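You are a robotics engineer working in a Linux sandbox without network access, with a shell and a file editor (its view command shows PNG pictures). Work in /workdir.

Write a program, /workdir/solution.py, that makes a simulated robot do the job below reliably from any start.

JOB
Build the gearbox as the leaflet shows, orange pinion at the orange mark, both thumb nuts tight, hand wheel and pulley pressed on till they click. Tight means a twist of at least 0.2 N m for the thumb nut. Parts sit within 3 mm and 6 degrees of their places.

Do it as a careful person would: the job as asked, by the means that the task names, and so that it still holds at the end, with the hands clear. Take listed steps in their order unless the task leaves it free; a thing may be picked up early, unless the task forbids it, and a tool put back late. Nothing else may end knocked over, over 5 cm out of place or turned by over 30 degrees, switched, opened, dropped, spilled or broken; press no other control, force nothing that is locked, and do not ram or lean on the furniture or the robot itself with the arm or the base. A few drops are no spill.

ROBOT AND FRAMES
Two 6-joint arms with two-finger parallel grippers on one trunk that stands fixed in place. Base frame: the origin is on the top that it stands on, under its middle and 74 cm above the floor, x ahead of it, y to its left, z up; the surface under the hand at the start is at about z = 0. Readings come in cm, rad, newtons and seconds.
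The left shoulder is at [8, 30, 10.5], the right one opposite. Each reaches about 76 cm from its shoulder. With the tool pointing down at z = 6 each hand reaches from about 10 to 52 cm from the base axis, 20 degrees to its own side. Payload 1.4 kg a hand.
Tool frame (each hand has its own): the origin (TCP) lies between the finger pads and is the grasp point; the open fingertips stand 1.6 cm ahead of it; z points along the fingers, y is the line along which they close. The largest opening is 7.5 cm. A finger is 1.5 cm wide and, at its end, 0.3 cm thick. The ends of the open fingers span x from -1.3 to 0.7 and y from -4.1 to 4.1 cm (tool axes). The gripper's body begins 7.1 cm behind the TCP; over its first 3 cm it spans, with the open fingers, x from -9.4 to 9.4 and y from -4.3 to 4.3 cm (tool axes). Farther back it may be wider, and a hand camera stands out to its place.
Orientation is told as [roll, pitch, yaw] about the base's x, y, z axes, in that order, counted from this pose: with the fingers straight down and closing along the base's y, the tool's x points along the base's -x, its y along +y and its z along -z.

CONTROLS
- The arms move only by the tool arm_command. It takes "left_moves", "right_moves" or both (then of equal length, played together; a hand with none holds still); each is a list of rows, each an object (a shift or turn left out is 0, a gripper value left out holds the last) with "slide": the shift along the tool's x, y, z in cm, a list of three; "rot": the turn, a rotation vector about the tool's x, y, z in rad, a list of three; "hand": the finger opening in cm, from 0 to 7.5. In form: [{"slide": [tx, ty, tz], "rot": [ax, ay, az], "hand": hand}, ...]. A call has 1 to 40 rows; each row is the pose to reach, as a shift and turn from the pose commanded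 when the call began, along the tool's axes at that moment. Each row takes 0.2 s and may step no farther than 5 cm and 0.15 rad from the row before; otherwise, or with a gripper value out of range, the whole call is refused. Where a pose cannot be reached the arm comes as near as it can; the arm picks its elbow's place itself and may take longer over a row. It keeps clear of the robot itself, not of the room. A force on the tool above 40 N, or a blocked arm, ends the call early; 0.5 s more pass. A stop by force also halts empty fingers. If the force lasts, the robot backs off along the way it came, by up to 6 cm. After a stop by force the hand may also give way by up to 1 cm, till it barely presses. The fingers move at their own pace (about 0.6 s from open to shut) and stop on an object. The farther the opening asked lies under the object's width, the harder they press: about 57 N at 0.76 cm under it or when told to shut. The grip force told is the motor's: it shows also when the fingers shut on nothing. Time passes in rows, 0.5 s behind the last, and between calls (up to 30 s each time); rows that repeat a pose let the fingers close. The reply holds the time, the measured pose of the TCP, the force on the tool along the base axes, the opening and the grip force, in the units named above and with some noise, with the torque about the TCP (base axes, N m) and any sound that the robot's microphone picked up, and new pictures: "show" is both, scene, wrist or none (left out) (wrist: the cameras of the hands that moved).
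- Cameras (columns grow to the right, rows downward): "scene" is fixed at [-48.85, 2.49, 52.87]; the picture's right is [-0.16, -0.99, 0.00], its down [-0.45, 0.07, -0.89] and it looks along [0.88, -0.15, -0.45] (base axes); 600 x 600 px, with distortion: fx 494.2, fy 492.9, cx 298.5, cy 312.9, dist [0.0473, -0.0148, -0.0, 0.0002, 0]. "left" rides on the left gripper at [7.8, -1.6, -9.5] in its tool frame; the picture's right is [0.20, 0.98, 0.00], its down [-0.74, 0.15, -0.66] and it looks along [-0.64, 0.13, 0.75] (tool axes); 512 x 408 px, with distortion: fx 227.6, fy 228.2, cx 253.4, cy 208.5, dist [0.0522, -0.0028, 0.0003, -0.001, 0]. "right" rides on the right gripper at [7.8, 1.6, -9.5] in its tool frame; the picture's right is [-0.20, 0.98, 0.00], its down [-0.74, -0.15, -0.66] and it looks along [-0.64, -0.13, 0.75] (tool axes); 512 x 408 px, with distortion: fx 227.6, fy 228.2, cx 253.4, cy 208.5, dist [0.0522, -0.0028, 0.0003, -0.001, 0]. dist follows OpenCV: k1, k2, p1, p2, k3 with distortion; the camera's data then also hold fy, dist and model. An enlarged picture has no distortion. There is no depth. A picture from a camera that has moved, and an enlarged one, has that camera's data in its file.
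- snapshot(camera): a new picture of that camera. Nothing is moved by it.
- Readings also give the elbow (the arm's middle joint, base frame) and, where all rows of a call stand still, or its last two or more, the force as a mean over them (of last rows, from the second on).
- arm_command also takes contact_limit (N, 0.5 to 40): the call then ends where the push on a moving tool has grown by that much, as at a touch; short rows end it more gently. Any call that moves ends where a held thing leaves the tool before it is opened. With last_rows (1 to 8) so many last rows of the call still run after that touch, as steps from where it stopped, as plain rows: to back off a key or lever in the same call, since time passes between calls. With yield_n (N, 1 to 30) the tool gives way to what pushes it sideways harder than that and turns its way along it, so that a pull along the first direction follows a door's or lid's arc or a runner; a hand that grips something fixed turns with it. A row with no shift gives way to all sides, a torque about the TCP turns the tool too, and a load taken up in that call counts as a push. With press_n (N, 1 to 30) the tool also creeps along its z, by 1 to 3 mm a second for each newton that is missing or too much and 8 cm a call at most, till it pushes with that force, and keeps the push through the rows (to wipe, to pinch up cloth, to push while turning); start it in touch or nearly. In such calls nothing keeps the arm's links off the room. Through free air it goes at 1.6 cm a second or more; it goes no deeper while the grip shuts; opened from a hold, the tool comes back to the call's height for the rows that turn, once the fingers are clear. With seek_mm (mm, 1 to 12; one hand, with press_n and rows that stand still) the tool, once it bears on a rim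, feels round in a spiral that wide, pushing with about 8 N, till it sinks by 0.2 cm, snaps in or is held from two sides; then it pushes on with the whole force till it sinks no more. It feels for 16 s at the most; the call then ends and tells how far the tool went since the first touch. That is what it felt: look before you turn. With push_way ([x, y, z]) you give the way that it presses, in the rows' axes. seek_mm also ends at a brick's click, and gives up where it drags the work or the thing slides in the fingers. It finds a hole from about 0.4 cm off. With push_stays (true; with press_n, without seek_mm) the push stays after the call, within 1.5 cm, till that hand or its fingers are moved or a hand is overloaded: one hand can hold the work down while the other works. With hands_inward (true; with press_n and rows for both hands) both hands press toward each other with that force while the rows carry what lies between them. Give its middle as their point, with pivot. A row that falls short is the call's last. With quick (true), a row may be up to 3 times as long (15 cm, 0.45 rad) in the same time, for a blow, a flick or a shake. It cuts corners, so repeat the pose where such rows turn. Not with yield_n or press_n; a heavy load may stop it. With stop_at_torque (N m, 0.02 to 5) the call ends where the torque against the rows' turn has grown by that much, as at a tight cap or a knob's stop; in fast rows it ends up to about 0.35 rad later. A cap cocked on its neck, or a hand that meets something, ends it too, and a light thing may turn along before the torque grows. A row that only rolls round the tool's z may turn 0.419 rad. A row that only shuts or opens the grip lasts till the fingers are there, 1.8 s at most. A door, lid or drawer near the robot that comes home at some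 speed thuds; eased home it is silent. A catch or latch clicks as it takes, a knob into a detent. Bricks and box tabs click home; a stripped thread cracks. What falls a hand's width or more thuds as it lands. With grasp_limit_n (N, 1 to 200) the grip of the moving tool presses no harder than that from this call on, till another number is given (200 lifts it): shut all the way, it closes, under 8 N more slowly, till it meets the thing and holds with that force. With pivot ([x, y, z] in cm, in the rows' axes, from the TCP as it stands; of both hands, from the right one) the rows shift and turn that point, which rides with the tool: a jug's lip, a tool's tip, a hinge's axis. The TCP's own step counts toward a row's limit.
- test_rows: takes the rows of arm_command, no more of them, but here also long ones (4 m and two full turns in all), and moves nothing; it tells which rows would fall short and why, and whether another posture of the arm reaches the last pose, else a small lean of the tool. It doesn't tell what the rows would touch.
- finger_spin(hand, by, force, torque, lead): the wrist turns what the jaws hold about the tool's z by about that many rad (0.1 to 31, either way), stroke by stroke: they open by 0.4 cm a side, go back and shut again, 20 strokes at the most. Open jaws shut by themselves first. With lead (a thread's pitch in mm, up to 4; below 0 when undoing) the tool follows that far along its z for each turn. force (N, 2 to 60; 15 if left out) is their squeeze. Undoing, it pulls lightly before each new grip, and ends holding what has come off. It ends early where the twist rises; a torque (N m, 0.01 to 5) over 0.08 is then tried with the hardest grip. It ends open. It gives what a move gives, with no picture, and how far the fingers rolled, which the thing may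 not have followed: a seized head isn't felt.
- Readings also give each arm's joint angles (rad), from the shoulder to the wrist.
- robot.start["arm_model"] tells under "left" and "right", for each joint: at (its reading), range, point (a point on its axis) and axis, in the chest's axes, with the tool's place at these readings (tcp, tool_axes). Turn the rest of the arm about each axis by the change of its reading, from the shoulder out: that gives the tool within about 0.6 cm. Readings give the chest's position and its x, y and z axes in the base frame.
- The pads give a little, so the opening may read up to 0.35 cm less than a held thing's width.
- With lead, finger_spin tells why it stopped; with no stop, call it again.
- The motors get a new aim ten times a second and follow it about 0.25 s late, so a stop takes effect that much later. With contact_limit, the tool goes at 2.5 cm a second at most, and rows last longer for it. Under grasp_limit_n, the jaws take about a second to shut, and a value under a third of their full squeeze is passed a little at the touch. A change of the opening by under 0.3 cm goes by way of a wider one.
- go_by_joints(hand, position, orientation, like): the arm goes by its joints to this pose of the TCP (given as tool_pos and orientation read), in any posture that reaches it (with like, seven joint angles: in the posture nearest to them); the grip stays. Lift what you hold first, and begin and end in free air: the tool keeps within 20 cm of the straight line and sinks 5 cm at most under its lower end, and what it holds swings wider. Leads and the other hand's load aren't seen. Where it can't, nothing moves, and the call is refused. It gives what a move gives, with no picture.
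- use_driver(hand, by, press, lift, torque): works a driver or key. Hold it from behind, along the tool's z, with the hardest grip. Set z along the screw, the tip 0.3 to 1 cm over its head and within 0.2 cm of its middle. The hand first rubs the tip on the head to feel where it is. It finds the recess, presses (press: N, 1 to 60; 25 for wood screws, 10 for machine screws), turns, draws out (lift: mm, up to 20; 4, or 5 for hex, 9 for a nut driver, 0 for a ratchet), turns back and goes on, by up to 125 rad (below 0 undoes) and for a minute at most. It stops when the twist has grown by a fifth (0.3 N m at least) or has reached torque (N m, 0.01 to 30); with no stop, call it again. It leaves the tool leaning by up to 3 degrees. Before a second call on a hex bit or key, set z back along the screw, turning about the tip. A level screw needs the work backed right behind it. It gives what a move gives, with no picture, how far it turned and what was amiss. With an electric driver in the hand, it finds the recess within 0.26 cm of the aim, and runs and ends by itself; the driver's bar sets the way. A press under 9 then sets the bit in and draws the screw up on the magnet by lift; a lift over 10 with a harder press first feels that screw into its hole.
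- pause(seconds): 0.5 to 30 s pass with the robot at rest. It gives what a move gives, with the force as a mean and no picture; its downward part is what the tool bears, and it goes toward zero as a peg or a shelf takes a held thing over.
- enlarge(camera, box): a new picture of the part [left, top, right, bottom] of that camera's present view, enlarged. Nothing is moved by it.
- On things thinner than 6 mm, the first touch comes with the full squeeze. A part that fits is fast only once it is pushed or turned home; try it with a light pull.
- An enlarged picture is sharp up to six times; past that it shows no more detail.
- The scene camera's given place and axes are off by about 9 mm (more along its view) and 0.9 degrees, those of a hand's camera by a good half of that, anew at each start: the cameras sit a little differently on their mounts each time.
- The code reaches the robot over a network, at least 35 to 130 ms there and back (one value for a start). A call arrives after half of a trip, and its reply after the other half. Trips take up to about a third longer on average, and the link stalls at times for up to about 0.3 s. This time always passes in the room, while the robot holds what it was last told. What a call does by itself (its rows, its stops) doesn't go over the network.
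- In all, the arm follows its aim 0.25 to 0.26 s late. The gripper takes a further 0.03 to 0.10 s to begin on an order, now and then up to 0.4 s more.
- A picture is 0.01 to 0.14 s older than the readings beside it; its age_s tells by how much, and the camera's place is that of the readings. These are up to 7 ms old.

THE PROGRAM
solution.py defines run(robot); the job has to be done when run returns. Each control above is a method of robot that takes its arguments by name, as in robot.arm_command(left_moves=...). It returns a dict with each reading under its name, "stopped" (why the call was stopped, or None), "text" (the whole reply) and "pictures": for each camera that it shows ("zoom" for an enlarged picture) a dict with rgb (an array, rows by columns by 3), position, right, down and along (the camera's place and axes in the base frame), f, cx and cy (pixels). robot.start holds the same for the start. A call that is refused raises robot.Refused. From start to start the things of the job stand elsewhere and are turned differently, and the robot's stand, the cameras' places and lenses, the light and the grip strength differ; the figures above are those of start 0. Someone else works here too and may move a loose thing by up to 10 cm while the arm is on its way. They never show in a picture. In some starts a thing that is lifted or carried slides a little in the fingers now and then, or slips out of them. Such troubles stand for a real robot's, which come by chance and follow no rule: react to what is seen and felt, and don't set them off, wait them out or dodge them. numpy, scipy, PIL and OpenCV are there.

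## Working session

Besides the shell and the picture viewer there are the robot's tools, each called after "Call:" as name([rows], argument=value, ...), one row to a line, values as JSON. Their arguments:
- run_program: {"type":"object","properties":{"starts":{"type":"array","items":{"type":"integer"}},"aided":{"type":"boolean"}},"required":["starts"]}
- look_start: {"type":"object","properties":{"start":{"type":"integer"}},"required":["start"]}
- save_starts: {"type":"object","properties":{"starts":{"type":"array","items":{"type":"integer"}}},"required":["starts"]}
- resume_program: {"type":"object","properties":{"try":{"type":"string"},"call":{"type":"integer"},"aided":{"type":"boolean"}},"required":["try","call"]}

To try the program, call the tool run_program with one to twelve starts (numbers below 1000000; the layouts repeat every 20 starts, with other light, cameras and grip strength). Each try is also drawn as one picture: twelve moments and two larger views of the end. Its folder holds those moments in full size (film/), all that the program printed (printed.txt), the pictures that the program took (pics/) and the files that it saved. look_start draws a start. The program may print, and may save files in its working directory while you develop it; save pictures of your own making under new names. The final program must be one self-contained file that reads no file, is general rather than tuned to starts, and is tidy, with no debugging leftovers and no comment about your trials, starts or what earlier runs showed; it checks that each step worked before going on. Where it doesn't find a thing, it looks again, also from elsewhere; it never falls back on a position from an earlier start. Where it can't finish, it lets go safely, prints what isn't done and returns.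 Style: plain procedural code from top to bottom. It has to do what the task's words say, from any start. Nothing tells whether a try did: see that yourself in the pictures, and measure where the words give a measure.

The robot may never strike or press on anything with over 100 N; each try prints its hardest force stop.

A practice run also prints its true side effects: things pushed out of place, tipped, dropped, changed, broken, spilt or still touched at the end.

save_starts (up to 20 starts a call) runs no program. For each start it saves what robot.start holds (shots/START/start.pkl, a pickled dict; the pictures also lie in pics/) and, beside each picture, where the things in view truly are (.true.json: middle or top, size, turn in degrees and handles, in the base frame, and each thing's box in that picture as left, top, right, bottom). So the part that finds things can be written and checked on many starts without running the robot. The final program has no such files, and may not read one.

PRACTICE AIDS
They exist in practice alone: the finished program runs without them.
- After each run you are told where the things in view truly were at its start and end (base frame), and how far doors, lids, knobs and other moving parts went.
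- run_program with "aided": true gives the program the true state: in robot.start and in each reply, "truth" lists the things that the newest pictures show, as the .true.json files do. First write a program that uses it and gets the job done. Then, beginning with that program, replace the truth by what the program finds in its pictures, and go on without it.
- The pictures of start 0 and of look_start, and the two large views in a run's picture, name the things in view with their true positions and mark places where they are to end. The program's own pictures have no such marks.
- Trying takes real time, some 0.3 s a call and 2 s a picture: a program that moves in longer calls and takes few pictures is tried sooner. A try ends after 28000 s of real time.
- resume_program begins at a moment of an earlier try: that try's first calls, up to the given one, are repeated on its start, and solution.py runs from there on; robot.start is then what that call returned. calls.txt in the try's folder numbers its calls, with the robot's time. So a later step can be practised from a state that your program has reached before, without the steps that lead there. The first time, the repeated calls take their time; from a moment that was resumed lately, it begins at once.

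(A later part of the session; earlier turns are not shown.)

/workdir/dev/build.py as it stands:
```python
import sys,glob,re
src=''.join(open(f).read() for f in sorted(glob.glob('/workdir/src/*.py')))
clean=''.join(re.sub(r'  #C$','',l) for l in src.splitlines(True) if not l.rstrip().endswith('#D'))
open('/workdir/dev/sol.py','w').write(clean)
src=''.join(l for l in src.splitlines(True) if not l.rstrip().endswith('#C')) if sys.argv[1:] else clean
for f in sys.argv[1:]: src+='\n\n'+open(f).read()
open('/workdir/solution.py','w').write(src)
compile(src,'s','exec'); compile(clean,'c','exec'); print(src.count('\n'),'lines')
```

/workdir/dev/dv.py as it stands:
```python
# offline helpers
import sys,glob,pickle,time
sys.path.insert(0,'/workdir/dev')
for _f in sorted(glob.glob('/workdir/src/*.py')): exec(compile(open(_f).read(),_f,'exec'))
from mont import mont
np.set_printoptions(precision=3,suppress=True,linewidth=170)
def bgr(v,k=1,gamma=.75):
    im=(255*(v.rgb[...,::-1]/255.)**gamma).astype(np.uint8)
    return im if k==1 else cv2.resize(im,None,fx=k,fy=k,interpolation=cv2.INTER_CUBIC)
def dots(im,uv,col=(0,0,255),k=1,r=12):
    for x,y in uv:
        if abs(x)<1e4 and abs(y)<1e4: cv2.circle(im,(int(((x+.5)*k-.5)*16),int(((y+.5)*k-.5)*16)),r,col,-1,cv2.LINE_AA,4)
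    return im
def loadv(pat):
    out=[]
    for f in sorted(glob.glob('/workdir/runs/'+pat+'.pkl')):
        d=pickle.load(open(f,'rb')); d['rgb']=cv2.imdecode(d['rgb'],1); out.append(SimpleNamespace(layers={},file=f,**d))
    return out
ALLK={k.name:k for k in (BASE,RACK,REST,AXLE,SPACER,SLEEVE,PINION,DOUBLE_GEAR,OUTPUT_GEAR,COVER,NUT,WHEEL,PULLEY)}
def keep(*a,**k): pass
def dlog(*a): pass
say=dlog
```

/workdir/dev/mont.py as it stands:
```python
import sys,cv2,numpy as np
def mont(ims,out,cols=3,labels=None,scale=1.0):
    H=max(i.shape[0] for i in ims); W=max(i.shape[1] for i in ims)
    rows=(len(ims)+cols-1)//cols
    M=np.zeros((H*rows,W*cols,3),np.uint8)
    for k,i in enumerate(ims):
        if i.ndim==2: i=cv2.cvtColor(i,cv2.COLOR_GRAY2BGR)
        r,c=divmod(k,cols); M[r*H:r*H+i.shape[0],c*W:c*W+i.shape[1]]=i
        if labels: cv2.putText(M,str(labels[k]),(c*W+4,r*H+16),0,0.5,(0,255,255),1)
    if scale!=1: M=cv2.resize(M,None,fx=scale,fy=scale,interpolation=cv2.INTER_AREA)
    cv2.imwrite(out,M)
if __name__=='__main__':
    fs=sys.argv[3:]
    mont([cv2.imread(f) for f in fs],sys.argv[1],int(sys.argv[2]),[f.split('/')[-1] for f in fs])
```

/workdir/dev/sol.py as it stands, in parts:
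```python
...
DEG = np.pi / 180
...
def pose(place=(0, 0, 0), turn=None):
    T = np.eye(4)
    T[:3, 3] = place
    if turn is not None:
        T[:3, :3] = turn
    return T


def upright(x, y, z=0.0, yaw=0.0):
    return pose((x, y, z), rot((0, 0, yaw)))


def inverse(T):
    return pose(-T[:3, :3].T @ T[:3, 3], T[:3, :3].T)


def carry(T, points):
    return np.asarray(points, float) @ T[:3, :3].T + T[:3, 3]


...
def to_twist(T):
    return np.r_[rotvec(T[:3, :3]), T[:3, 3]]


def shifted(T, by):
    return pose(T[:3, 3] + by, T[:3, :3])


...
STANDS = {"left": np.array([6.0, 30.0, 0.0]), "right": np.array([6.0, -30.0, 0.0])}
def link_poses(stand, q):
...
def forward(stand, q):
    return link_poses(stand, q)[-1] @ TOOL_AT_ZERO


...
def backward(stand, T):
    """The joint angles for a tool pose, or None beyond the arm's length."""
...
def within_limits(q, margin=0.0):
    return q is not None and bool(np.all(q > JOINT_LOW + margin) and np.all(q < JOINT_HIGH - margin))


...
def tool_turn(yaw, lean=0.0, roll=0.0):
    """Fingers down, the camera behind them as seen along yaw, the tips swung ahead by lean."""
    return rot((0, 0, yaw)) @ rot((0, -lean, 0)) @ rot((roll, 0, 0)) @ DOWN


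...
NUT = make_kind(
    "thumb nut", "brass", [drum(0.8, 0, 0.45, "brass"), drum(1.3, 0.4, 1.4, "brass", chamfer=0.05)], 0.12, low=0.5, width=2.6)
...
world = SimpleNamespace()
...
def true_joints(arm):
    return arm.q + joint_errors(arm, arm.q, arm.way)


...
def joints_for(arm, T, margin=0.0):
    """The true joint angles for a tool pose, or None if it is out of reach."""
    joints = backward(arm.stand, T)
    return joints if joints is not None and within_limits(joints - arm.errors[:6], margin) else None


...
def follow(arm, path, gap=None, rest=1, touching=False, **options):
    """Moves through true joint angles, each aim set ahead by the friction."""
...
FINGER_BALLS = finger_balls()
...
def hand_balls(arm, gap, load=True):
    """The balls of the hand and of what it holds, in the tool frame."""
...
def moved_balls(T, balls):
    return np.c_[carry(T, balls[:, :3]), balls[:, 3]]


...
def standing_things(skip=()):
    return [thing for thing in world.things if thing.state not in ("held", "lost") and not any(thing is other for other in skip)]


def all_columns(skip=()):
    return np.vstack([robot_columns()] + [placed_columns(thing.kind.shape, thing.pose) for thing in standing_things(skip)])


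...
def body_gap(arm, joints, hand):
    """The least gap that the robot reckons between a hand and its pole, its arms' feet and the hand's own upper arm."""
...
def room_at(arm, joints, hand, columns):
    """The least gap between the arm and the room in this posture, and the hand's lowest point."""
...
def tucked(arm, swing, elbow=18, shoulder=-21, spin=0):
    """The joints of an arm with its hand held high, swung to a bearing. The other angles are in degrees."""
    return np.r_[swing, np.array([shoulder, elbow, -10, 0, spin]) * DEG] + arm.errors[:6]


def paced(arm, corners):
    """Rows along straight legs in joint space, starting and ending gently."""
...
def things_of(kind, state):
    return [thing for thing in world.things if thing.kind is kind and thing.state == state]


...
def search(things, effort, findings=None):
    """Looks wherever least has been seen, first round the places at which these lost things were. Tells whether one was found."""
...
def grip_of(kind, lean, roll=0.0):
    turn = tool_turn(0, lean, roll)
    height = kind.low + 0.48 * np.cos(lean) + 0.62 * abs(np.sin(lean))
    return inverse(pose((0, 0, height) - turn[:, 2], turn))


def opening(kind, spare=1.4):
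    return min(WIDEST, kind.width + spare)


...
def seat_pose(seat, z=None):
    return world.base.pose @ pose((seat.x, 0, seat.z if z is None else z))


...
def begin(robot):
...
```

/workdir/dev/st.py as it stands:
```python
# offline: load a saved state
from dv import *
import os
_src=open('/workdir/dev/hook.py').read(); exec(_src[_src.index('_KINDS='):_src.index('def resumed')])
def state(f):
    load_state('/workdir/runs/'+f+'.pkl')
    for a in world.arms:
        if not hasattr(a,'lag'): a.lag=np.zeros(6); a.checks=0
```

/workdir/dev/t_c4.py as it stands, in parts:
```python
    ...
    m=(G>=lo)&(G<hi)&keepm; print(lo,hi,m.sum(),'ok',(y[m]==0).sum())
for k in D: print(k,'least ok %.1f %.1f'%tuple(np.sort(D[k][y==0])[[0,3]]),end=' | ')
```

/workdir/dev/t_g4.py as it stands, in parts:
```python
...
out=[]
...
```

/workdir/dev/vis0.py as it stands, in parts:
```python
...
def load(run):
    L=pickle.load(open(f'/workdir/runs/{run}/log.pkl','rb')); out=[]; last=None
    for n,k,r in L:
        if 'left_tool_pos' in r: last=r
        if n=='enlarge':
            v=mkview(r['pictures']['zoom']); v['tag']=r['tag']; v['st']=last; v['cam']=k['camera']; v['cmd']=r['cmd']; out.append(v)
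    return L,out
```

View /tmp/a.png

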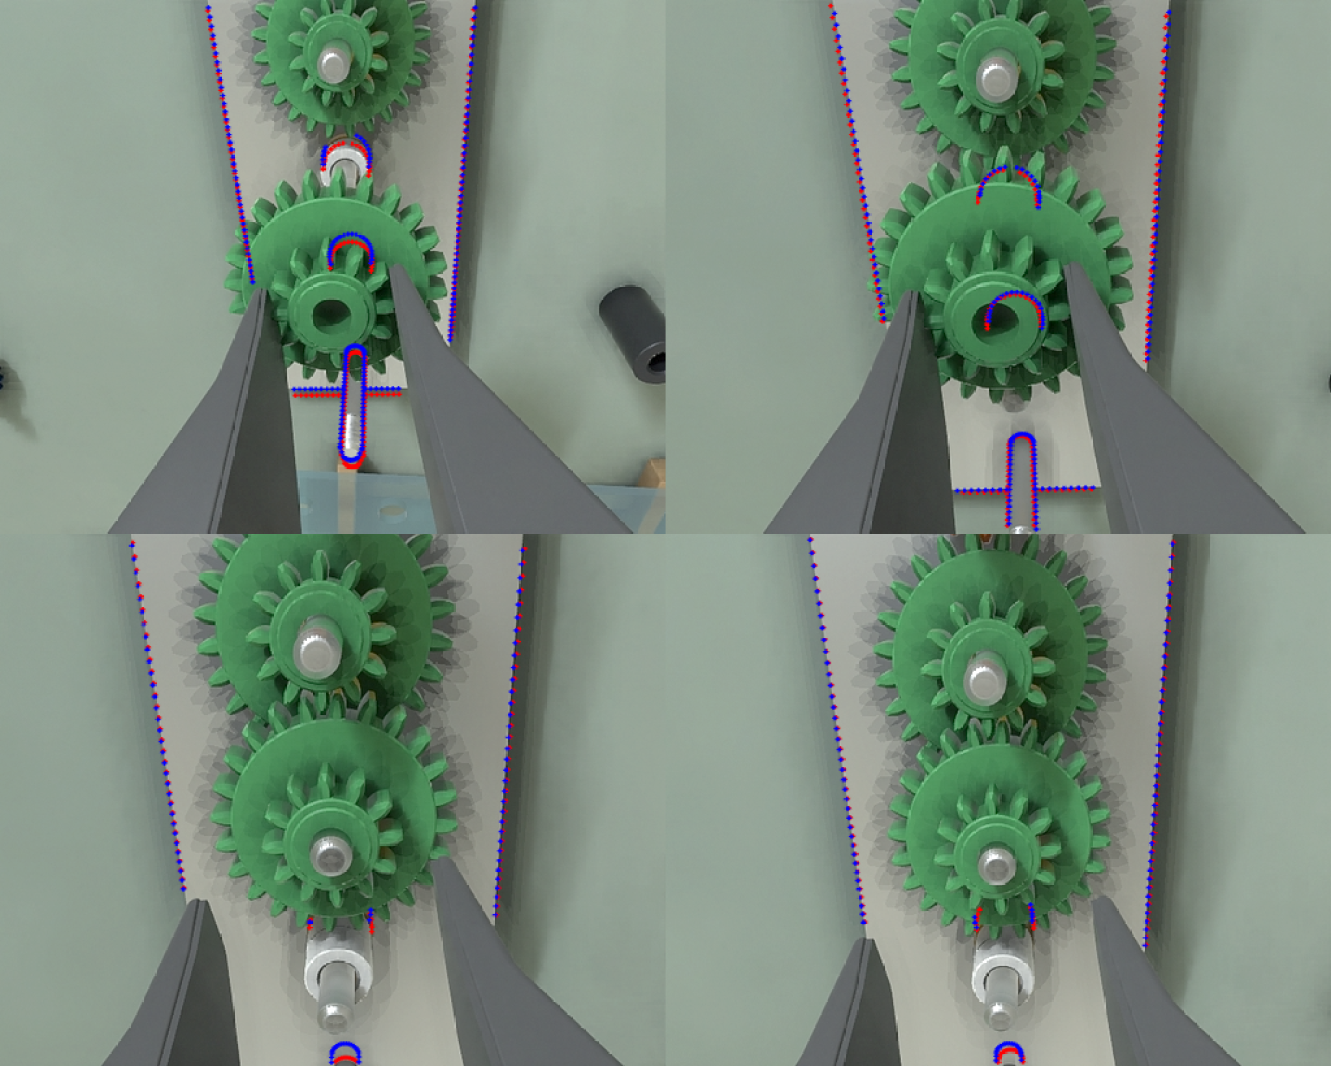

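```bash
cd /workdir; awk '/== thumb nut 2/{f=1} f' runs/028_start83/dlog.txt | cut -c1-220 | head -60; echo; awk '/== sleeve 2/{f=1} f' runs/028_start93/dlog.txt | cut -c1-330 | head -50
```

```text
[701 1238s] == thumb nut 2 cpu 95
[701 1238s] pick thumb nut right cost 0.1 lean 6 [ 51.6  -17.28   0.  ]
[703 1245s]   stand thumb nut found 0.96/78 match 0.91 moved mm [-2.17  1.67 -0.57] z -0.06
[706 1248s]   stand thumb nut found 0.81/80 match 0.91 moved mm [ 1.19 -1.19  0.93] z 0.04
[708 1251s]   at grip, off mm [-1.26 -0.26 -1.03] F [12.0, 3.4, 0.8]
[709 1252s]   shut: gap 2.46 grip N 56.0
[712 1256s]   held thumb nut found 0.96/47 wide 0.96 moved mm [-0.99 -0.08 -0.22] wide [-0.9  -0.05 -0.41] [ 0.08 -1.15] gap 2.46
[712 1256s]   base found 0.67/127 moved mm [-0.32 -0.28  1.16] turned 0.28
[712 1256s]   base in doubt [(0.74, 0.67), (0.67, 0.71), (0.71, 0.71), (0.58, 0.71)] [-0.32 -0.28  1.16]
[715 1262s]   held thumb nut found 0.79/47 wide 0.79 moved mm [-0.89 -0.06 -0.34] wide [-0.77 -0.02 -0.55] [ 0.11 -0.94] gap 2.46
[715 1262s]   base found 0.89/82 moved mm [ 0.07 -0.87  0.38] turned -0.10
[715 1262s]   hover miss mm [-0.73 -0.3   4.81] tilt [0.23 0.48]
[716 1264s]   hover miss mm [ 0.96 -0.44  5.43] tilt [-0.46 -0.01]
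[717 1266s]   hover miss mm [-1.19 -0.59  5.32] tilt [ 0.07 -0.17]
[719 1270s]   entered mm [-1.19 -0.21 -1.58] F [4.0, -0.7, 10.2]
[723 1273s]   held thumb nut found 0.77/47 wide 0.79 moved mm [-0.86 -0.08 -0.36] wide [-0.72 -0.04 -0.57] [ 0.08 -0.84] gap 2.46
[723 1273s]   base found 0.94/79 moved mm [ 0.1   0.29 -0.44] turned 0.06
[723 1273s]   hover miss mm [-0.14 -0.82  4.81] tilt [ 0.11 -0.04]
[724 1275s]   hover miss mm [1.11 0.83 7.01] tilt [-0.39 -0.15]
[725 1277s]   hover miss mm [-0.37 -1.16  4.31] tilt [0.21 0.09]
[727 1281s]   entered mm [-0.61 -0.13 -1.08] F [3.4, -0.6, 10.5]
[731 1284s]   held thumb nut found 0.79/47 wide 0.79 moved mm [-0.9  -0.09 -0.34] wide [-0.77 -0.06 -0.56] [ 0.02 -0.94] gap 2.46
[731 1284s]   base found 0.91/82 moved mm [0.08 0.24 0.11] turned -0.09
[731 1284s]   hover miss mm [-0.69 -0.41  4.43] tilt [-0.15 -0.01]
[732 1286s]   hover miss mm [-0.48 -0.78  5.42] tilt [ 0.15 -0.09]
[733 1288s]   hover miss mm [-0.19  0.12  4.62] tilt [-0.14 -0.12]
[734 1291s]   entered mm [-0.59  0.73 -7.28] F [-0.7, -0.7, 1.7]
[738 1294s]   base found 0.93/71 moved mm [0.33 0.72 1.05] turned 0.07
[738 1294s]   seated thumb nut 2 found 0.82/80 off mm [-1.05  0.77  7.71]
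[739 1298s] cpu 99

[412 690s] == sleeve 2 cpu 62
[412 690s] pick sleeve left cost 5.8 lean 24 [59.86 20.89  0.  ]
[414 697s]   stand sleeve found 0.67/88 match 0.92 moved mm [-2.13  1.67  2.96] z 0.30
[415 699s]   arrive off mm [ 0.19  1.47 -6.08]
[416 700s]   arrive off mm [-2.88  2.32 -7.95]
[417 701s]   arrive off mm [-0.98  1.92 -4.72]
[418 702s] ! sleeve 2: the arm did not arrive
[421 706s] pick sleeve left cost 5.9 lean 24 [59.64 21.06  0.3 ]
[423 714s]   stand sleeve found 0.43/84 match 0.76 moved mm [ 1.29 -0.55 -0.9 ] z 0.21
[426 717s]   stand sleeve found 0.40/84 match 0.71 moved mm [-3.62 -0.97 -0.89] z 0.12
[428 720s]   at grip, off mm [-0.38 -0.43 -0.82] F [10.1, 0.2, -0.4]
[429 721s]   shut: gap 1.86 grip N 56.2
[430 723s] put down sleeve [12.  5.  0.] cost 0.1
[434 733s]   held sleeve found 0.31/49 wide 0.38 moved mm [-0.41  0.23 -0.3 ] wide [-3.37  0.88  4.61] [-0.24  2.47] gap 1.85
[437 738s]   down mm [ 0.74 -0.42 -0.36] F [-1.1, 0.0, 3.6]
[440 742s] pick sleeve right cost 1.0 lean 6 [12.1   4.96  0.  ]
[444 755s]   stand sleeve found 0.42/84 match 0.68 moved mm [-0.75 -2.97 -0.7 ] z -0.07
[447 759s]   stand sleeve found 0.37/84 match 0.83 moved mm [-0.2   0.46 -0.78] z -0.15
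[449 762s]   at grip, off mm [-0.46  1.16  1.17] F [0.3, -1.2, 2.6]
[450 763s]   shut: gap 1.87 grip N 55.9
[453 770s]   held sleeve found 0.91/34 wide 0.91 moved mm [-0.11  0.01 -0.1 ] wide [-0.74 -0.16  1.12] [0.39 1.58] gap 1.87
[453 770s]   base found 0.73/151 moved mm [ 0.41 -1.61  0.4 ] turned 0.01
[456 774s]   held sleeve found 0.97/34 wide 0.91 moved mm [-0.12  0.02 -0.07] wide [-0.71 -0.13  1.1 ] [0.45 1.68] gap 1.87
[456 774s]   base found 0.76/117 moved mm [-0.29  0.85  0.01] turned -0.08
[456 774s]   hover miss mm [-1.14 -0.11  5.24] tilt [0.36 0.  ]
[457 776s]   hover miss mm [-0.54 -0.82  4.61] tilt [0.05 0.06]
[458 778s]   hover miss mm [-0.09  0.85  5.6 ] tilt [0.02 0.11]
[460 782s]   entered mm [-0.38  0.94 -7.53] F [2.0, 0.2, 2.8]
[462 785s]    !! ["right hand out of reach, approached as far as the arm can: row 4 (row 4: the arm would meet the robot's body; short by 0.5 cm and 0.0 rad)"]
[462 785s] short right row 4 of 6 aim [100.18 -26.27  47.43 -20.35   1.28 -44.05] other [ 75.49   4.87  -9.37 -10.1   -0.25   0.59] tool [  7.28 -17.75   7.01] gap 1.9 body 1.3 apart 33.4
[462 785s] ! sleeve 2: the hand was stopped: it cannot go there
[471 804s]   base found 0.61/115 moved mm [ 0.17  0.45 -0.35] turned -0.07
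[471 804s]   base in doubt [(0.35, 0.61), (0.35, 0.61), (0.33, 0.6), (0.35, 0.61)] [ 0.17  0.45 -0.35]
[471 804s]   seated sleeve 2 found 0.77/39 off mm [-1.06  0.01 -0.21]
[473 811s] ! sleeve 2: a pose is out of reach
[479 828s]   base found 0.86/105 moved mm [ 0.31 -0.5  -0.11] turned 0.09
[479 828s]   seated sleeve 2 found 0.38/80 off mm [-0.05 -0.05 -1.33]
[481 831s]    !! ["right hand out of reach, approached as far as the arm can: row 4 (row 4: the arm would meet the robot's body; short by 0.7 cm and 0.0 rad)"]
[481 831s] short right row 4 of 8 aim [114.31 -27.56  50.06 -18.35   9.26 -52.32] other [ -0.01 -21.18  17.64 -10.84   0.11   0.21] tool [  7.31 -18.05   7.07] gap 2.9 body 0.3 apart 33.3
[481 831s] ! sleeve 2: the hand was stopped: it cannot go there
[488 846s]   base found 0.92/185 moved mm [0.13 0.79 0.48] turned -0.08
[488 846s]   seated sleeve 2 found 0.64/80 off mm [-0.12  0.06 -0.14]
[490 849s]    !! ["right hand out of reach, approached as far as the arm can: row 6 (row 6: the arm would meet the robot's body; short by 0.7 cm and 0.0 rad)"]
[490 849s] short right row 6 of 8 aim [ 76.88 -36.7   52.71 -19.73  10.1   89.66] other [ -0.13 -21.21  17.54 -10.83   0.05   0.21] tool [  7.57 -17.02   6.18] gap 2.9 body 0.6 apart 35.4
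[490 849s] ! sleeve 2: the hand was stopped: it cannot go there
[497 862s]   base found 0.90/91 moved mm [-0.22 -0.33 -1.21] turned 0.09
[497 862s]   seated sleeve 2 found 0.41/80 off mm [-0.03 -0.12 -0.91]
[499 866s]    !! ["right hand out of reach, approached as far as the arm can: row 4 (row 4: the arm would meet the robot's body; short by 0.5 cm and 0.0 rad)"]
[499 866s] short right row 4 of 8 aim [ 98.74 -24.82  46.68 -20.74   2.33 -39.64] other [ -0.09 -21.24  17.45 -10.82   0.05   0.19] tool [  7.61 -17.57   7.08] gap 2.9 body 1.8 apart 30.6
[499 866s] ! sleeve 2: the hand was stopped: it cannot go there
```

```bash
cd /workdir; ls runs/*/tests.pkl; python3 - <<'E'
import pickle,glob,collections,re
for f in glob.glob('/workdir/runs/*/tests.pkl'):
    D=pickle.load(open(f,'rb')); C=collections.Counter(); ex={}
    for d in D:
        t=[x for x in d if isinstance(x,str)][-1]; k=re.sub(r'[-\d.]+','#',t)[:400]; C[k]+=1; ex[k]=t
    print(f,len(D))
    for k,n in C.most_common(7): print('  ',n,ex[k][:420].replace('\n',' | '))
E
cd dev; cat > t_i7.py <<'E'
from st import *
state('028_start83/state701'); world.failures=[]
seat=[s for s in world.seats if s.label=='thumb nut 2'][0]; t=things_of(NUT,'loose')[0]
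t.pose,t.state,t.holder,seat.thing=seat_pose(seat,6.7),'built',world.base,t
print(t.pose[:3,3],[(x.kind.name,x.pose[:2,3].round()) for x in standing_things() if x.holder is not world.base])
for arm in world.arms:
  for lean in (0,8,-8,16,24,32):
    grip=grip_of(NUT,lean*DEG); hand,columns=hand_balls(arm,opening(NUT,1.0),False),all_columns([t]); s=''
    for spin in np.arange(2*np.pi,0,-0.1):
        tool=upright(*seat_pose(seat)[:3,3],spin)@inverse(grip)
        low,high=(joints_for(arm,shifted(tool,(0,0,z)),0.05) for z in (0,1.5))
        s+='.' if low is None or high is None else 'e' if low[2]<=-1 else 'O' if room_at(arm,low,hand,columns)[0]>0.25 else '%d'%min(9,max(0,-room_at(arm,low,hand,columns)[0]*10+3))
    print(arm.side[0],'%3d'%lean,s)
E
python3 t_i7.py
```

```text
runs/025_start4/tests.pkl
runs/026_start4/tests.pkl
/workdir/runs/026_start4/tests.pkl 472
   142 left hand would fall short: row 2 (row 2: the arm would meet the robot's body; short by 4.2 cm and 0.0 rad; no clear posture reaches the last pose from here; it does with the tool turned by [-0.332, 0.192, -0.367] rad about the base axes)
   87 right hand would fall short: row 2 (row 2: the arm would meet the robot's body; short by 1.8 cm and 0.0 rad; no clear posture reaches the last pose from here)
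   54 every row is in reach
   53 left hand would fall short: row 2 (row 2: the arm would meet the robot's body; short by 6.3 cm and 0.0 rad; no clear posture reaches the last pose from here)
   47 right hand would fall short: row 2 (row 2: the arm would meet the robot's body; short by 0.3 cm and 0.0 rad; no clear posture reaches the last pose from here; it does with the tool turned by [0.122, 0.227, 0.0] rad about the base axes)
   21 right hand would fall short: row 2 (row 2: the arm would meet the other arm; short by 5.3 cm and 0.0 rad; no clear posture reaches the last pose from here)
   15 left hand would fall short: row 1, 2 (row 1: the arm would meet the robot's body; short by 1.0 cm and 0.07 rad; no clear posture reaches the last pose from here)
[ 37.915 -23.33    6.564] [('base', array([ 31., -16.])), ('axle rack', array([21., 13.])), ('cover rest', array([34., -5.])), ('pulley', array([ 44., -55.])), ('hand wheel', array([ 62., -25.]))]
l   0 ...............................................................
l   8 ...............................................................
l  -8 ...............................................................
l  16 ...............................................................
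l  24 ...............................................................
l  32 ...............................................................
r   0 OOOOOOOOOOOOOOOOOOO......................OOOOOOOOOOOOOOOOOOOOOO
r   8 OOOOOOOOOOOOOOOOOOO......................OOOOOOOOOOOOOOOOOOOOOO
r  -8 OOOOOOOOOOOOOOOOOOOO....................OOOOOOOOOOOOOOOOOOOOOOO
r  16 OOOOOOOOOOOOOOOOOO........................OOOOOOOOOOOOOOOOOOOOO
r  24 OOOOOOOOOOOOOOOOO..........................OOOOOOOOOOOOOOOOOOOO
r  32 OOOOOOOOOOOOOOOO............................OOOOOOOOOOOOOOOOOOOTraceback (most recent call last):
  File "<stdin>", line 5, in <module>
IndexError: list index out of range
```

```bash
cd /workdir; cat > dev/exp.py <<'E'
def run(robot):
    begin(robot); rb=robot
    left,right=world.arms; out=[]; rng=np.random.default_rng(0)
    def go(arm,q): follow(arm,paced(arm,[true_joints(arm),q]),2.6)
    def test(arm,Ps,gap):
        rows=[]
        for P in Ps:
            tw=to_twist(inverse(forward(arm.nominal,arm.aim))@P); rows.append({'slide':tw[3:].tolist(),'rot':tw[:3].tolist(),'hand':gap})
        return rb.test_rows(**{arm.side+'_moves':rows})['text']
    go(left,tucked(left,20*DEG,0)); arm=right; arm.errors[:]=0
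    for swing in (90,45,0):
        go(arm,tucked(arm,swing*DEG,10)); n=0
        while n<(500 if swing==90 else 200):
            b=(swing+rng.uniform(-25,25))*DEG; r=rng.uniform(8,17); z=rng.uniform(2,11)
            T=pose(STANDS['right']+(r*np.cos(b),r*np.sin(b),z),tool_turn(b+rng.uniform(-2.2,2.2),rng.uniform(-24,30)*DEG))
            q=backward(arm.nominal,T)
            if not within_limits(q,0.03): continue
            g=body_gap(arm,q,hand_balls(arm,2.6))
            if not -1.5<g<4: continue
            H=shifted(T,(6*np.cos(b),6*np.sin(b),3))
            if not within_limits(backward(arm.nominal,H),0.03): continue
            try: out.append((T,q,g,test(arm,[H,T],2.6))); n+=1
            except rb.Refused as e: print(e); n+=1
    pickle.dump(out,open('tests.pkl','wb'))
E
python3 dev/build.py dev/hook.py dev/exp.py
```

```text
2267 lines
```

Call:
run_program(starts=[4])

```text
start 4: the program ran to its end; ended at 72 s after 904 calls; force stops 0; side effects: none; picture: runs/030_start4/film.png
truly, at the start (base frame, cm): gearbox base middle [21.3, -8.1, 3.7], turned 144.0 degrees; steel axle middle [38.3, 31.5, 3.2], turned -106.0 degrees; steel axle middle [37.2, 28.1, 3.2], turned -106.0 degrees; steel axle middle [36.2, 24.6, 3.2], turned -106.0 degrees; steel axle middle [35.2, 21.2, 3.2], turned -106.0 degrees; short spacer middle [12.7, 7.9, 0.6], turned 86.0 degrees; short spacer middle [49.4, 20.2, 0.6], turned -144.0 degrees; short spacer middle [27.5, 11.0, 0.6], turned 60.0 degrees; pillar sleeve middle [56.1, 24.7, 2.0], turned 87.0 degrees; pillar sleeve middle [35.1, 13.6, 2.0], turned -4.0 degrees; input pinion middle [17.4, -25.9, 2.8], turned 86.0 degrees; double gear middle [35.3, -23.0, 1.2], turned -95.0 degrees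; double gear middle [40.3, -33.8, 1.2], turned -30.0 degrees; output gear middle [16.4, -34.0, 1.6], turned 105.0 degrees; acrylic cover middle [43.5, -1.4, 1.9], turned -94.0 degrees; thumb nut middle [42.5, -21.8, 0.7], turned -100.0 degrees
truly, at the end (base frame, cm): gearbox base middle [21.3, -8.1, 3.7], turned 144.0 degrees; steel axle middle [38.3, 31.5, 3.2], turned -106.0 degrees; steel axle middle [37.2, 28.1, 3.2], turned -106.0 degrees; steel axle middle [36.2, 24.6, 3.2], turned -106.0 degrees; steel axle middle [35.2, 21.2, 3.2], turned -106.0 degrees; short spacer middle [12.7, 7.9, 0.6], turned 86.0 degrees; short spacer middle [49.4, 20.2, 0.6], turned -144.0 degrees; pillar sleeve middle [56.1, 24.7, 2.0], turned 87.0 degrees; pillar sleeve middle [35.1, 13.6, 2.0], turned -4.0 degrees; input pinion middle [17.4, -25.9, 2.8], turned 86.0 degrees; double gear middle [35.3, -23.0, 1.2], turned -95.0 degrees; double gear middle [40.3, -33.8, 1.2], turned -30.0 degrees; output gear middle [16.4, -34.0, 1.6], turned 105.0 degrees; acrylic cover middle [43.5, -1.4, 1.9], turned -94.0 degrees; thumb nut middle [42.5, -21.8, 0.7], turned -100.0 degrees; thumb nut middle [48.6, -17.9, 0.7], turned -108.0 degrees
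```

```bash
cd /workdir/dev; cat > t_i8.py <<'E'
from dv import *
import re,collections
D=pickle.load(open('../runs/030_start4/tests.pkl','rb'))
print(collections.Counter(re.sub(r'[-\d.]+(?= cm| rad|,|\])','#',t)[:110] for *_,t in D).most_common(8))
rows=[]
for T,q,g,t in D:
    m=re.search(r'short: row 2 \(row 2: [^;]*; short by ([\d.]+) cm and ([\d.]+)',t)
    if 'every row' in t: s=0
    elif m: s=float(m.group(1))+0.01
    else: continue
    rows.append((T,q,g,s))
pickle.dump(rows,open('/tmp/guard.pkl','wb'))
g=np.array([r[2] for r in rows]); s=np.array([r[3] for r in rows]); Q=np.array([r[1] for r in rows])/DEG
for lo in np.arange(-1.5,4,0.5):
    m=(g>=lo)&(g<lo+.5); print(lo,m.sum(),'fail %.2f'%(s[m]>0).mean(),'mean short %.1f max %.1f'%(s[m].mean(),s[m].max()))
for i in np.argsort(-(g+s)*(s>0))[:30]: print('%.1f %.1f'%(g[i],s[i]),Q[i].round(),(rows[i][0][:3,3]-STANDS['right']).round(1))
E
python3 t_i8.py
```

```text
[('every row is in reach', 624), ("right hand would fall short: row 2 (row 2: the arm would meet the robot's body; short by # cm and # rad; no cl", 205), ("right hand would fall short: row #, 2 (row 1: the arm would meet the robot's body; short by # cm and # rad; an", 23), ("right hand would fall short: row #, 2 (row 1: the arm would meet the robot's body; short by # cm and # rad; no", 23), ("right hand would fall short: row 1 (row 1: the arm would meet the robot's body; short by # cm and # rad; anoth", 22), ("right hand would fall short: row 2 (row 2: the arm would meet the robot's body; short by # cm and # rad; anoth", 2), ("right hand would fall short: row 1 (row 1: the arm would meet the robot's body; short by # cm and # rad; no cl", 1)]
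-1.5 79 fail 0.81 mean short 1.6 max 5.2
-1.0 91 fail 0.69 mean short 1.3 max 4.8
-0.5 87 fail 0.38 mean short 0.5 max 4.1
0.0 75 fail 0.16 mean short 0.2 max 4.5
0.5 79 fail 0.16 mean short 0.2 max 3.7
1.0 79 fail 0.08 mean short 0.1 max 1.8
1.5 83 fail 0.08 mean short 0.2 max 4.8
2.0 74 fail 0.05 mean short 0.1 max 2.3
2.5 76 fail 0.05 mean short 0.0 max 0.8
3.0 55 fail 0.02 mean short 0.1 max 2.8
3.5 53 fail 0.00 mean short 0.0 max 0.0
1.9 4.8 [103.  -8.  51. -26.  15. -41.] [ 4.6 11.9  3.5]
3.1 2.8 [100.  -7.  48. -26.  13. -41.] [ 4.4 13.2  3.9]
1.5 3.8 [ 61.  -6.  52. -26.  -7.  20.] [1.2 9.6 2.4]
0.4 4.5 [ 97. -12.  46. -32.   2. -50.] [ 2.1 16.9  3.7]
0.9 3.7 [ 80. -20.  50. -20.  -5.  25.] [-1.4  9.8  5.6]
2.3 2.3 [101. -19.  62. -34.  22. -66.] [ 7.9 11.8  2.3]
-0.5 4.8 [ 91. -31.  61. -29.  -1.  33.] [-2.9  8.2  2.1]
-1.3 5.2 [119. -24.  58. -25.   6. -34.] [-0.1  8.8  3.1]
-0.5 4.3 [ 72. -17.  57. -26.  -9.  33.] [-2.2  9.   2.8]
-0.5 4.1 [116. -33.  65. -27.  15. -72.] [ 3.8 11.3  2.6]
-1.3 4.9 [136. -22.  61. -26.  12. -42.] [-0.5  9.2  2.5]
2.8 0.8 [ 78.  -4.  47. -24. -11.  30.] [-3.  12.   3.8]
2.8 0.8 [ 59. -11.  49. -26.  -6.  27.] [ 2.6 11.6  3.7]
1.9 1.5 [ 71. -33.  61. -33. -28. -82.] [ 0.5 13.7  2.1]
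2.0 1.4 [ 77. -14.  54. -31.  -9.  43.] [-2.8 12.3  2.2]
0.9 2.5 [ 61. -18.  48. -16.  -5.  19.] [1.4 8.5 6.5]
2.7 0.7 [ 70. -10.  47. -26.  -5.  22.] [ 1.3 12.2  3.9]
-0.7 4.0 [ 85. -28.  54. -22.  -2.  30.] [-2.1  8.9  4.8]
-1.1 4.3 [ 67. -48.  59. -23.  -9. -36.] [3.5 8.6 4.9]
2.5 0.7 [ 90. -11.  42. -14.  -6.  19.] [-3.2 10.2  7.3]
2.4 0.8 [ 78. -28.  61. -34.  -9.  95.] [-4.  15.4  2.6]
-1.2 4.3 [104. -48.  62. -30. -13. -39.] [-3.5 10.2  3.5]
-0.7 3.8 [107. -50.  65. -24.  28.  71.] [ 1.3 10.3  3.1]
-0.9 3.9 [ -4. -50.  61. -27. -15. -45.] [10.3  0.6  4.2]
1.5 1.5 [ 70. -22.  47. -18.  -3.  26.] [ 0.7 10.4  6.8]
0.9 2.0 [100.  -7.  51. -28.  10. -30.] [ 3.2 11.   2.6]
-1.0 3.9 [ 80. -39.  62. -27.  10.  68.] [ 0.6 10.3  2.6]
1.7 1.2 [ 51. -11.  47. -21. -12.  36.] [ 2.1 12.   5.3]
-1.3 4.1 [ -7. -42.  63. -30.  -6. -37.] [ 9.3 -1.9  2.3]
1.0 1.8 [ 58. -14.  52. -26. -10.  39.] [ 0.8 11.7  3.5]
```

```bash
cd /workdir/dev; cat > t_i9.py <<'E'
from st import *
state('028_start93/state412'); arm=world.arms[1]
rows=pickle.load(open('/tmp/guard.pkl','rb'))
hand=hand_balls(arm,2.6,False); nf=2*len(FINGER_BALLS)
ims=[]
for name,sel in (('fingers',np.s_[:nf]),('rail',np.s_[nf:nf+81]),('wrist',np.s_[nf+81:nf+83]),('cam',np.s_[-1:])):
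    H=np.full((60,80),30.)
    for T,q,g,s in rows:
        if s==0:
            P=carry(T,hand[sel,:3])-STANDS['right']; i,j=np.int32((P[:,0]+14)*2),np.int32((P[:,1]+12)*2); ok=(i>=0)&(i<60)&(j>=0)&(j<80)
            np.minimum.at(H,(i[ok],j[ok]),P[ok,2])
    im=cv2.resize(cv2.applyColorMap(np.uint8(np.clip(H/20,0,1)*255),cv2.COLORMAP_JET),None,fx=8,fy=8,interpolation=0)
    for x in range(-10,16,5):
        for y in range(-10,28,5): cv2.putText(im,'%d,%d'%(x,y),((y+12)*16,(x+14)*16),0,0.3,(255,255,255))
    if name=='fingers':
        for T,q,g,s in rows:
            if s>0 and g>0.3: p=carry(T,(0,0,1.6))-STANDS['right']; cv2.putText(im,'%.1f'%p[2],(int((p[1]+12)*16),int((p[0]+14)*16)),0,0.4,(0,0,0),2)
    ims.append(im)
mont(ims,'/tmp/a.png',2,['fingers','rail','wrist','cam'],1)
E
python3 t_i9.py
```

```text
(no output)
```

View /tmp/a.png

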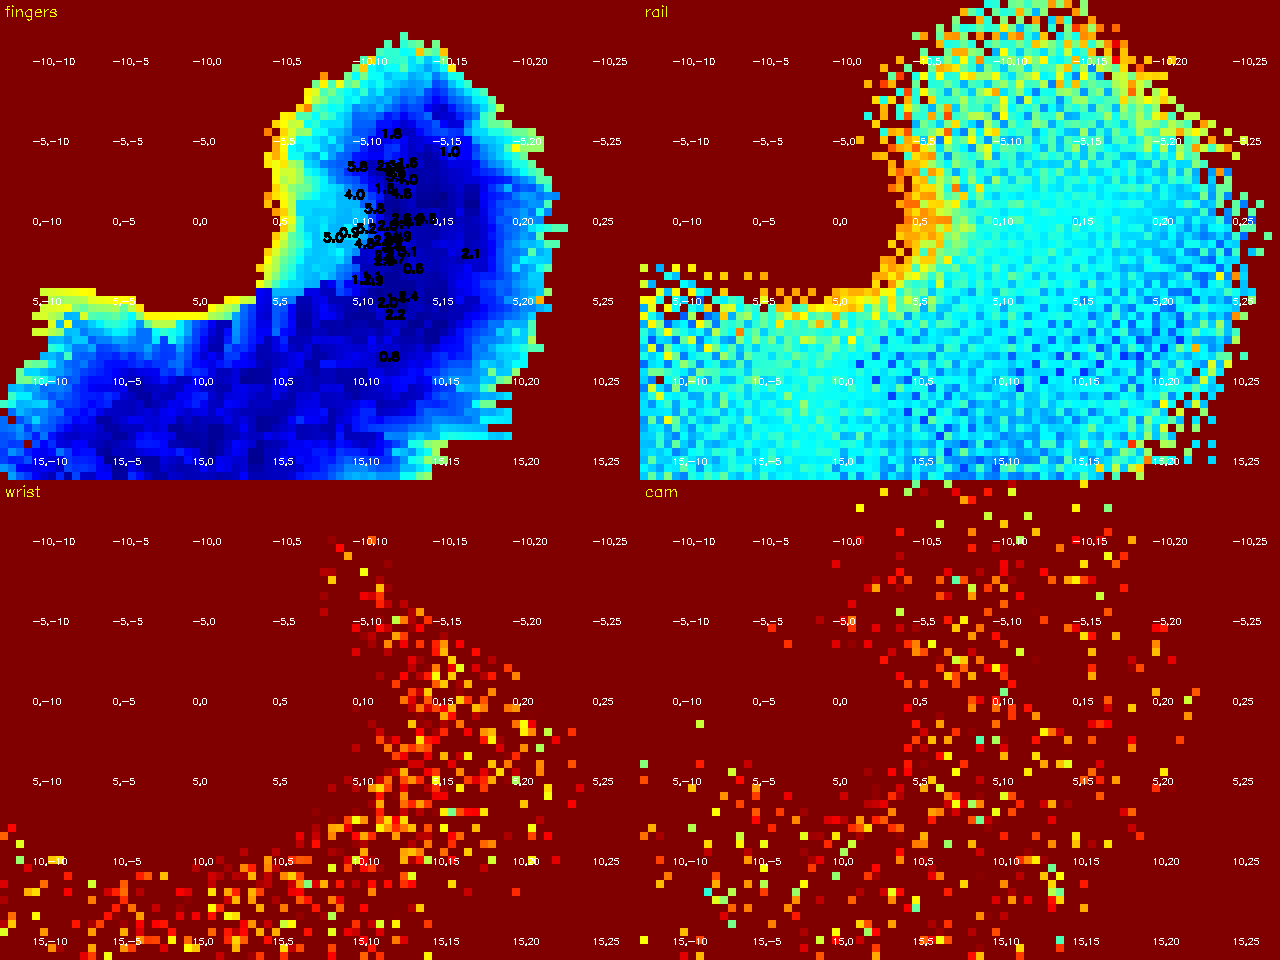

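```bash
cd /workdir/dev; cat > t_j1.py <<'E'
from st import *
from scipy.optimize import minimize
state('028_start93/state412'); arm=world.arms[1]
rows=pickle.load(open('/tmp/guard.pkl','rb'))
hand=hand_balls(arm,2.6,False); few=(np.arange(len(hand))%5==0)|(hand[:,3]>1); hand=hand[few]
B=np.array([moved_balls(T,hand) for T,*_ in rows]); B[...,:3]-=STANDS['right']; S=np.array([r[3] for r in rows]); G0=np.array([r[2] for r in rows])
L=[inverse(link_poses(arm.nominal,q)[1]) for T,q,*_ in rows]
U=np.array([carry(l@T,hand[:,:3]) for l,(T,*_) in zip(L,rows)])
def gaps(p):
    a,z0,R,r1,h1,r2=p
    foot=(np.sqrt(B[...,0]**2+np.maximum(np.abs(B[...,1])-a,0)**2+(B[...,2]-z0)**2)-R-B[...,3]).min(1)
    cyl=(np.sqrt(B[...,0]**2+B[...,1]**2+np.maximum(B[...,2]-h1,0)**2)-r1-B[...,3]).min(1)
    up=(np.sqrt((U[...,0]-2)**2+U[...,1]**2+(U[...,2]-np.clip(U[...,2],10.5,37))**2)-r2-B[...,3]).min(1)
    return np.stack([foot,cyl,up])
def loss(p):
    g=gaps(p).min(0); return np.logaddexp(0,np.where(S>0,g,-g)/0.4).mean()
best=min((minimize(loss,x0,method='Nelder-Mead',options=dict(maxiter=1500)) for x0 in ([6,2,5,4,9,4.2],[8,1,5.5,4.5,7,4],[7,2.5,4,3,7,4.5])),key=lambda r:r.fun)
print(best.x,best.fun); g=gaps(best.x); w=g.argmin(0); g=g.min(0)
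for lo in np.arange(-1.5,3,0.5):
    m=(g>=lo)&(g<lo+.5); print(lo,m.sum(),'fail %.2f'%(S[m]>0).mean(),np.bincount(w[m&(S>0)],minlength=3))
for i in np.argsort(-g*(S>0))[:8]: print('%.1f %.1f'%(g[i],S[i]),w[i],(rows[i][1]/DEG).round(),(rows[i][0][:3,3]-STANDS['right']).round(1))
for q in ([100.18,-26.27,47.43,-20.35,1.28,-44.05],[114.31,-27.56,50.06,-18.35,9.26,-52.32],[76.88,-36.7,52.71,-19.73,10.1,89.66],[98.74,-24.82,46.68,-20.74,2.33,-39.64]):
    q=np.array(q)*DEG; T=forward(arm.nominal,q); B=moved_balls(T,hand)[None]; B[...,:3]-=STANDS['right']; U=carry(inverse(link_poses(arm.nominal,q)[1])@T,hand[:,:3])[None]; print(gaps(best.x).T)
E
python3 t_j1.py
```

```text
[7.395 2.68  4.27  5.108 9.977 3.281] 0.18934103618747422
-1.5 29 fail 1.00 [21  8  0]
-1.0 44 fail 0.93 [23 10  8]
-0.5 84 fail 0.71 [24 13 23]
0.0 90 fail 0.30 [11  4 12]
0.5 84 fail 0.10 [3 2 3]
1.0 76 fail 0.01 [0 0 1]
1.5 85 fail 0.00 [0 0 0]
2.0 68 fail 0.00 [0 0 0]
2.5 74 fail 0.01 [1 0 0]
3.0 4.5 0 [ 97. -12.  46. -32.   2. -50.] [ 2.1 16.9  3.7]
1.3 0.4 2 [ 27. -45.  52. -13. -28. -76.] [7.1 8.1 8. ]
0.9 0.6 2 [-21. -33.  47. -12.  -1.  31.] [ 8.5 -0.5  8.8]
0.9 2.8 0 [100.  -7.  48. -26.  13. -41.] [ 4.4 13.2  3.9]
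0.8 0.4 1 [ 77. -51.  50. -11. -24. -63.] [-1.2  9.5  9.4]
0.7 0.4 0 [ 64. -48.  50. -15. -13. -45.] [3.4 9.  8.8]
0.7 0.4 2 [ 44. -26.  48. -36.   1.   3.] [12.  11.7  6.2]
0.7 0.4 0 [ 63. -37.  50. -19.   6.  44.] [ 3.7 10.2  7.4]
[[0.121 3.853 3.669]]
[[0.054 2.059 1.829]]
[[0.535 2.16  2.107]]
[[0.378 4.223 3.667]]
```

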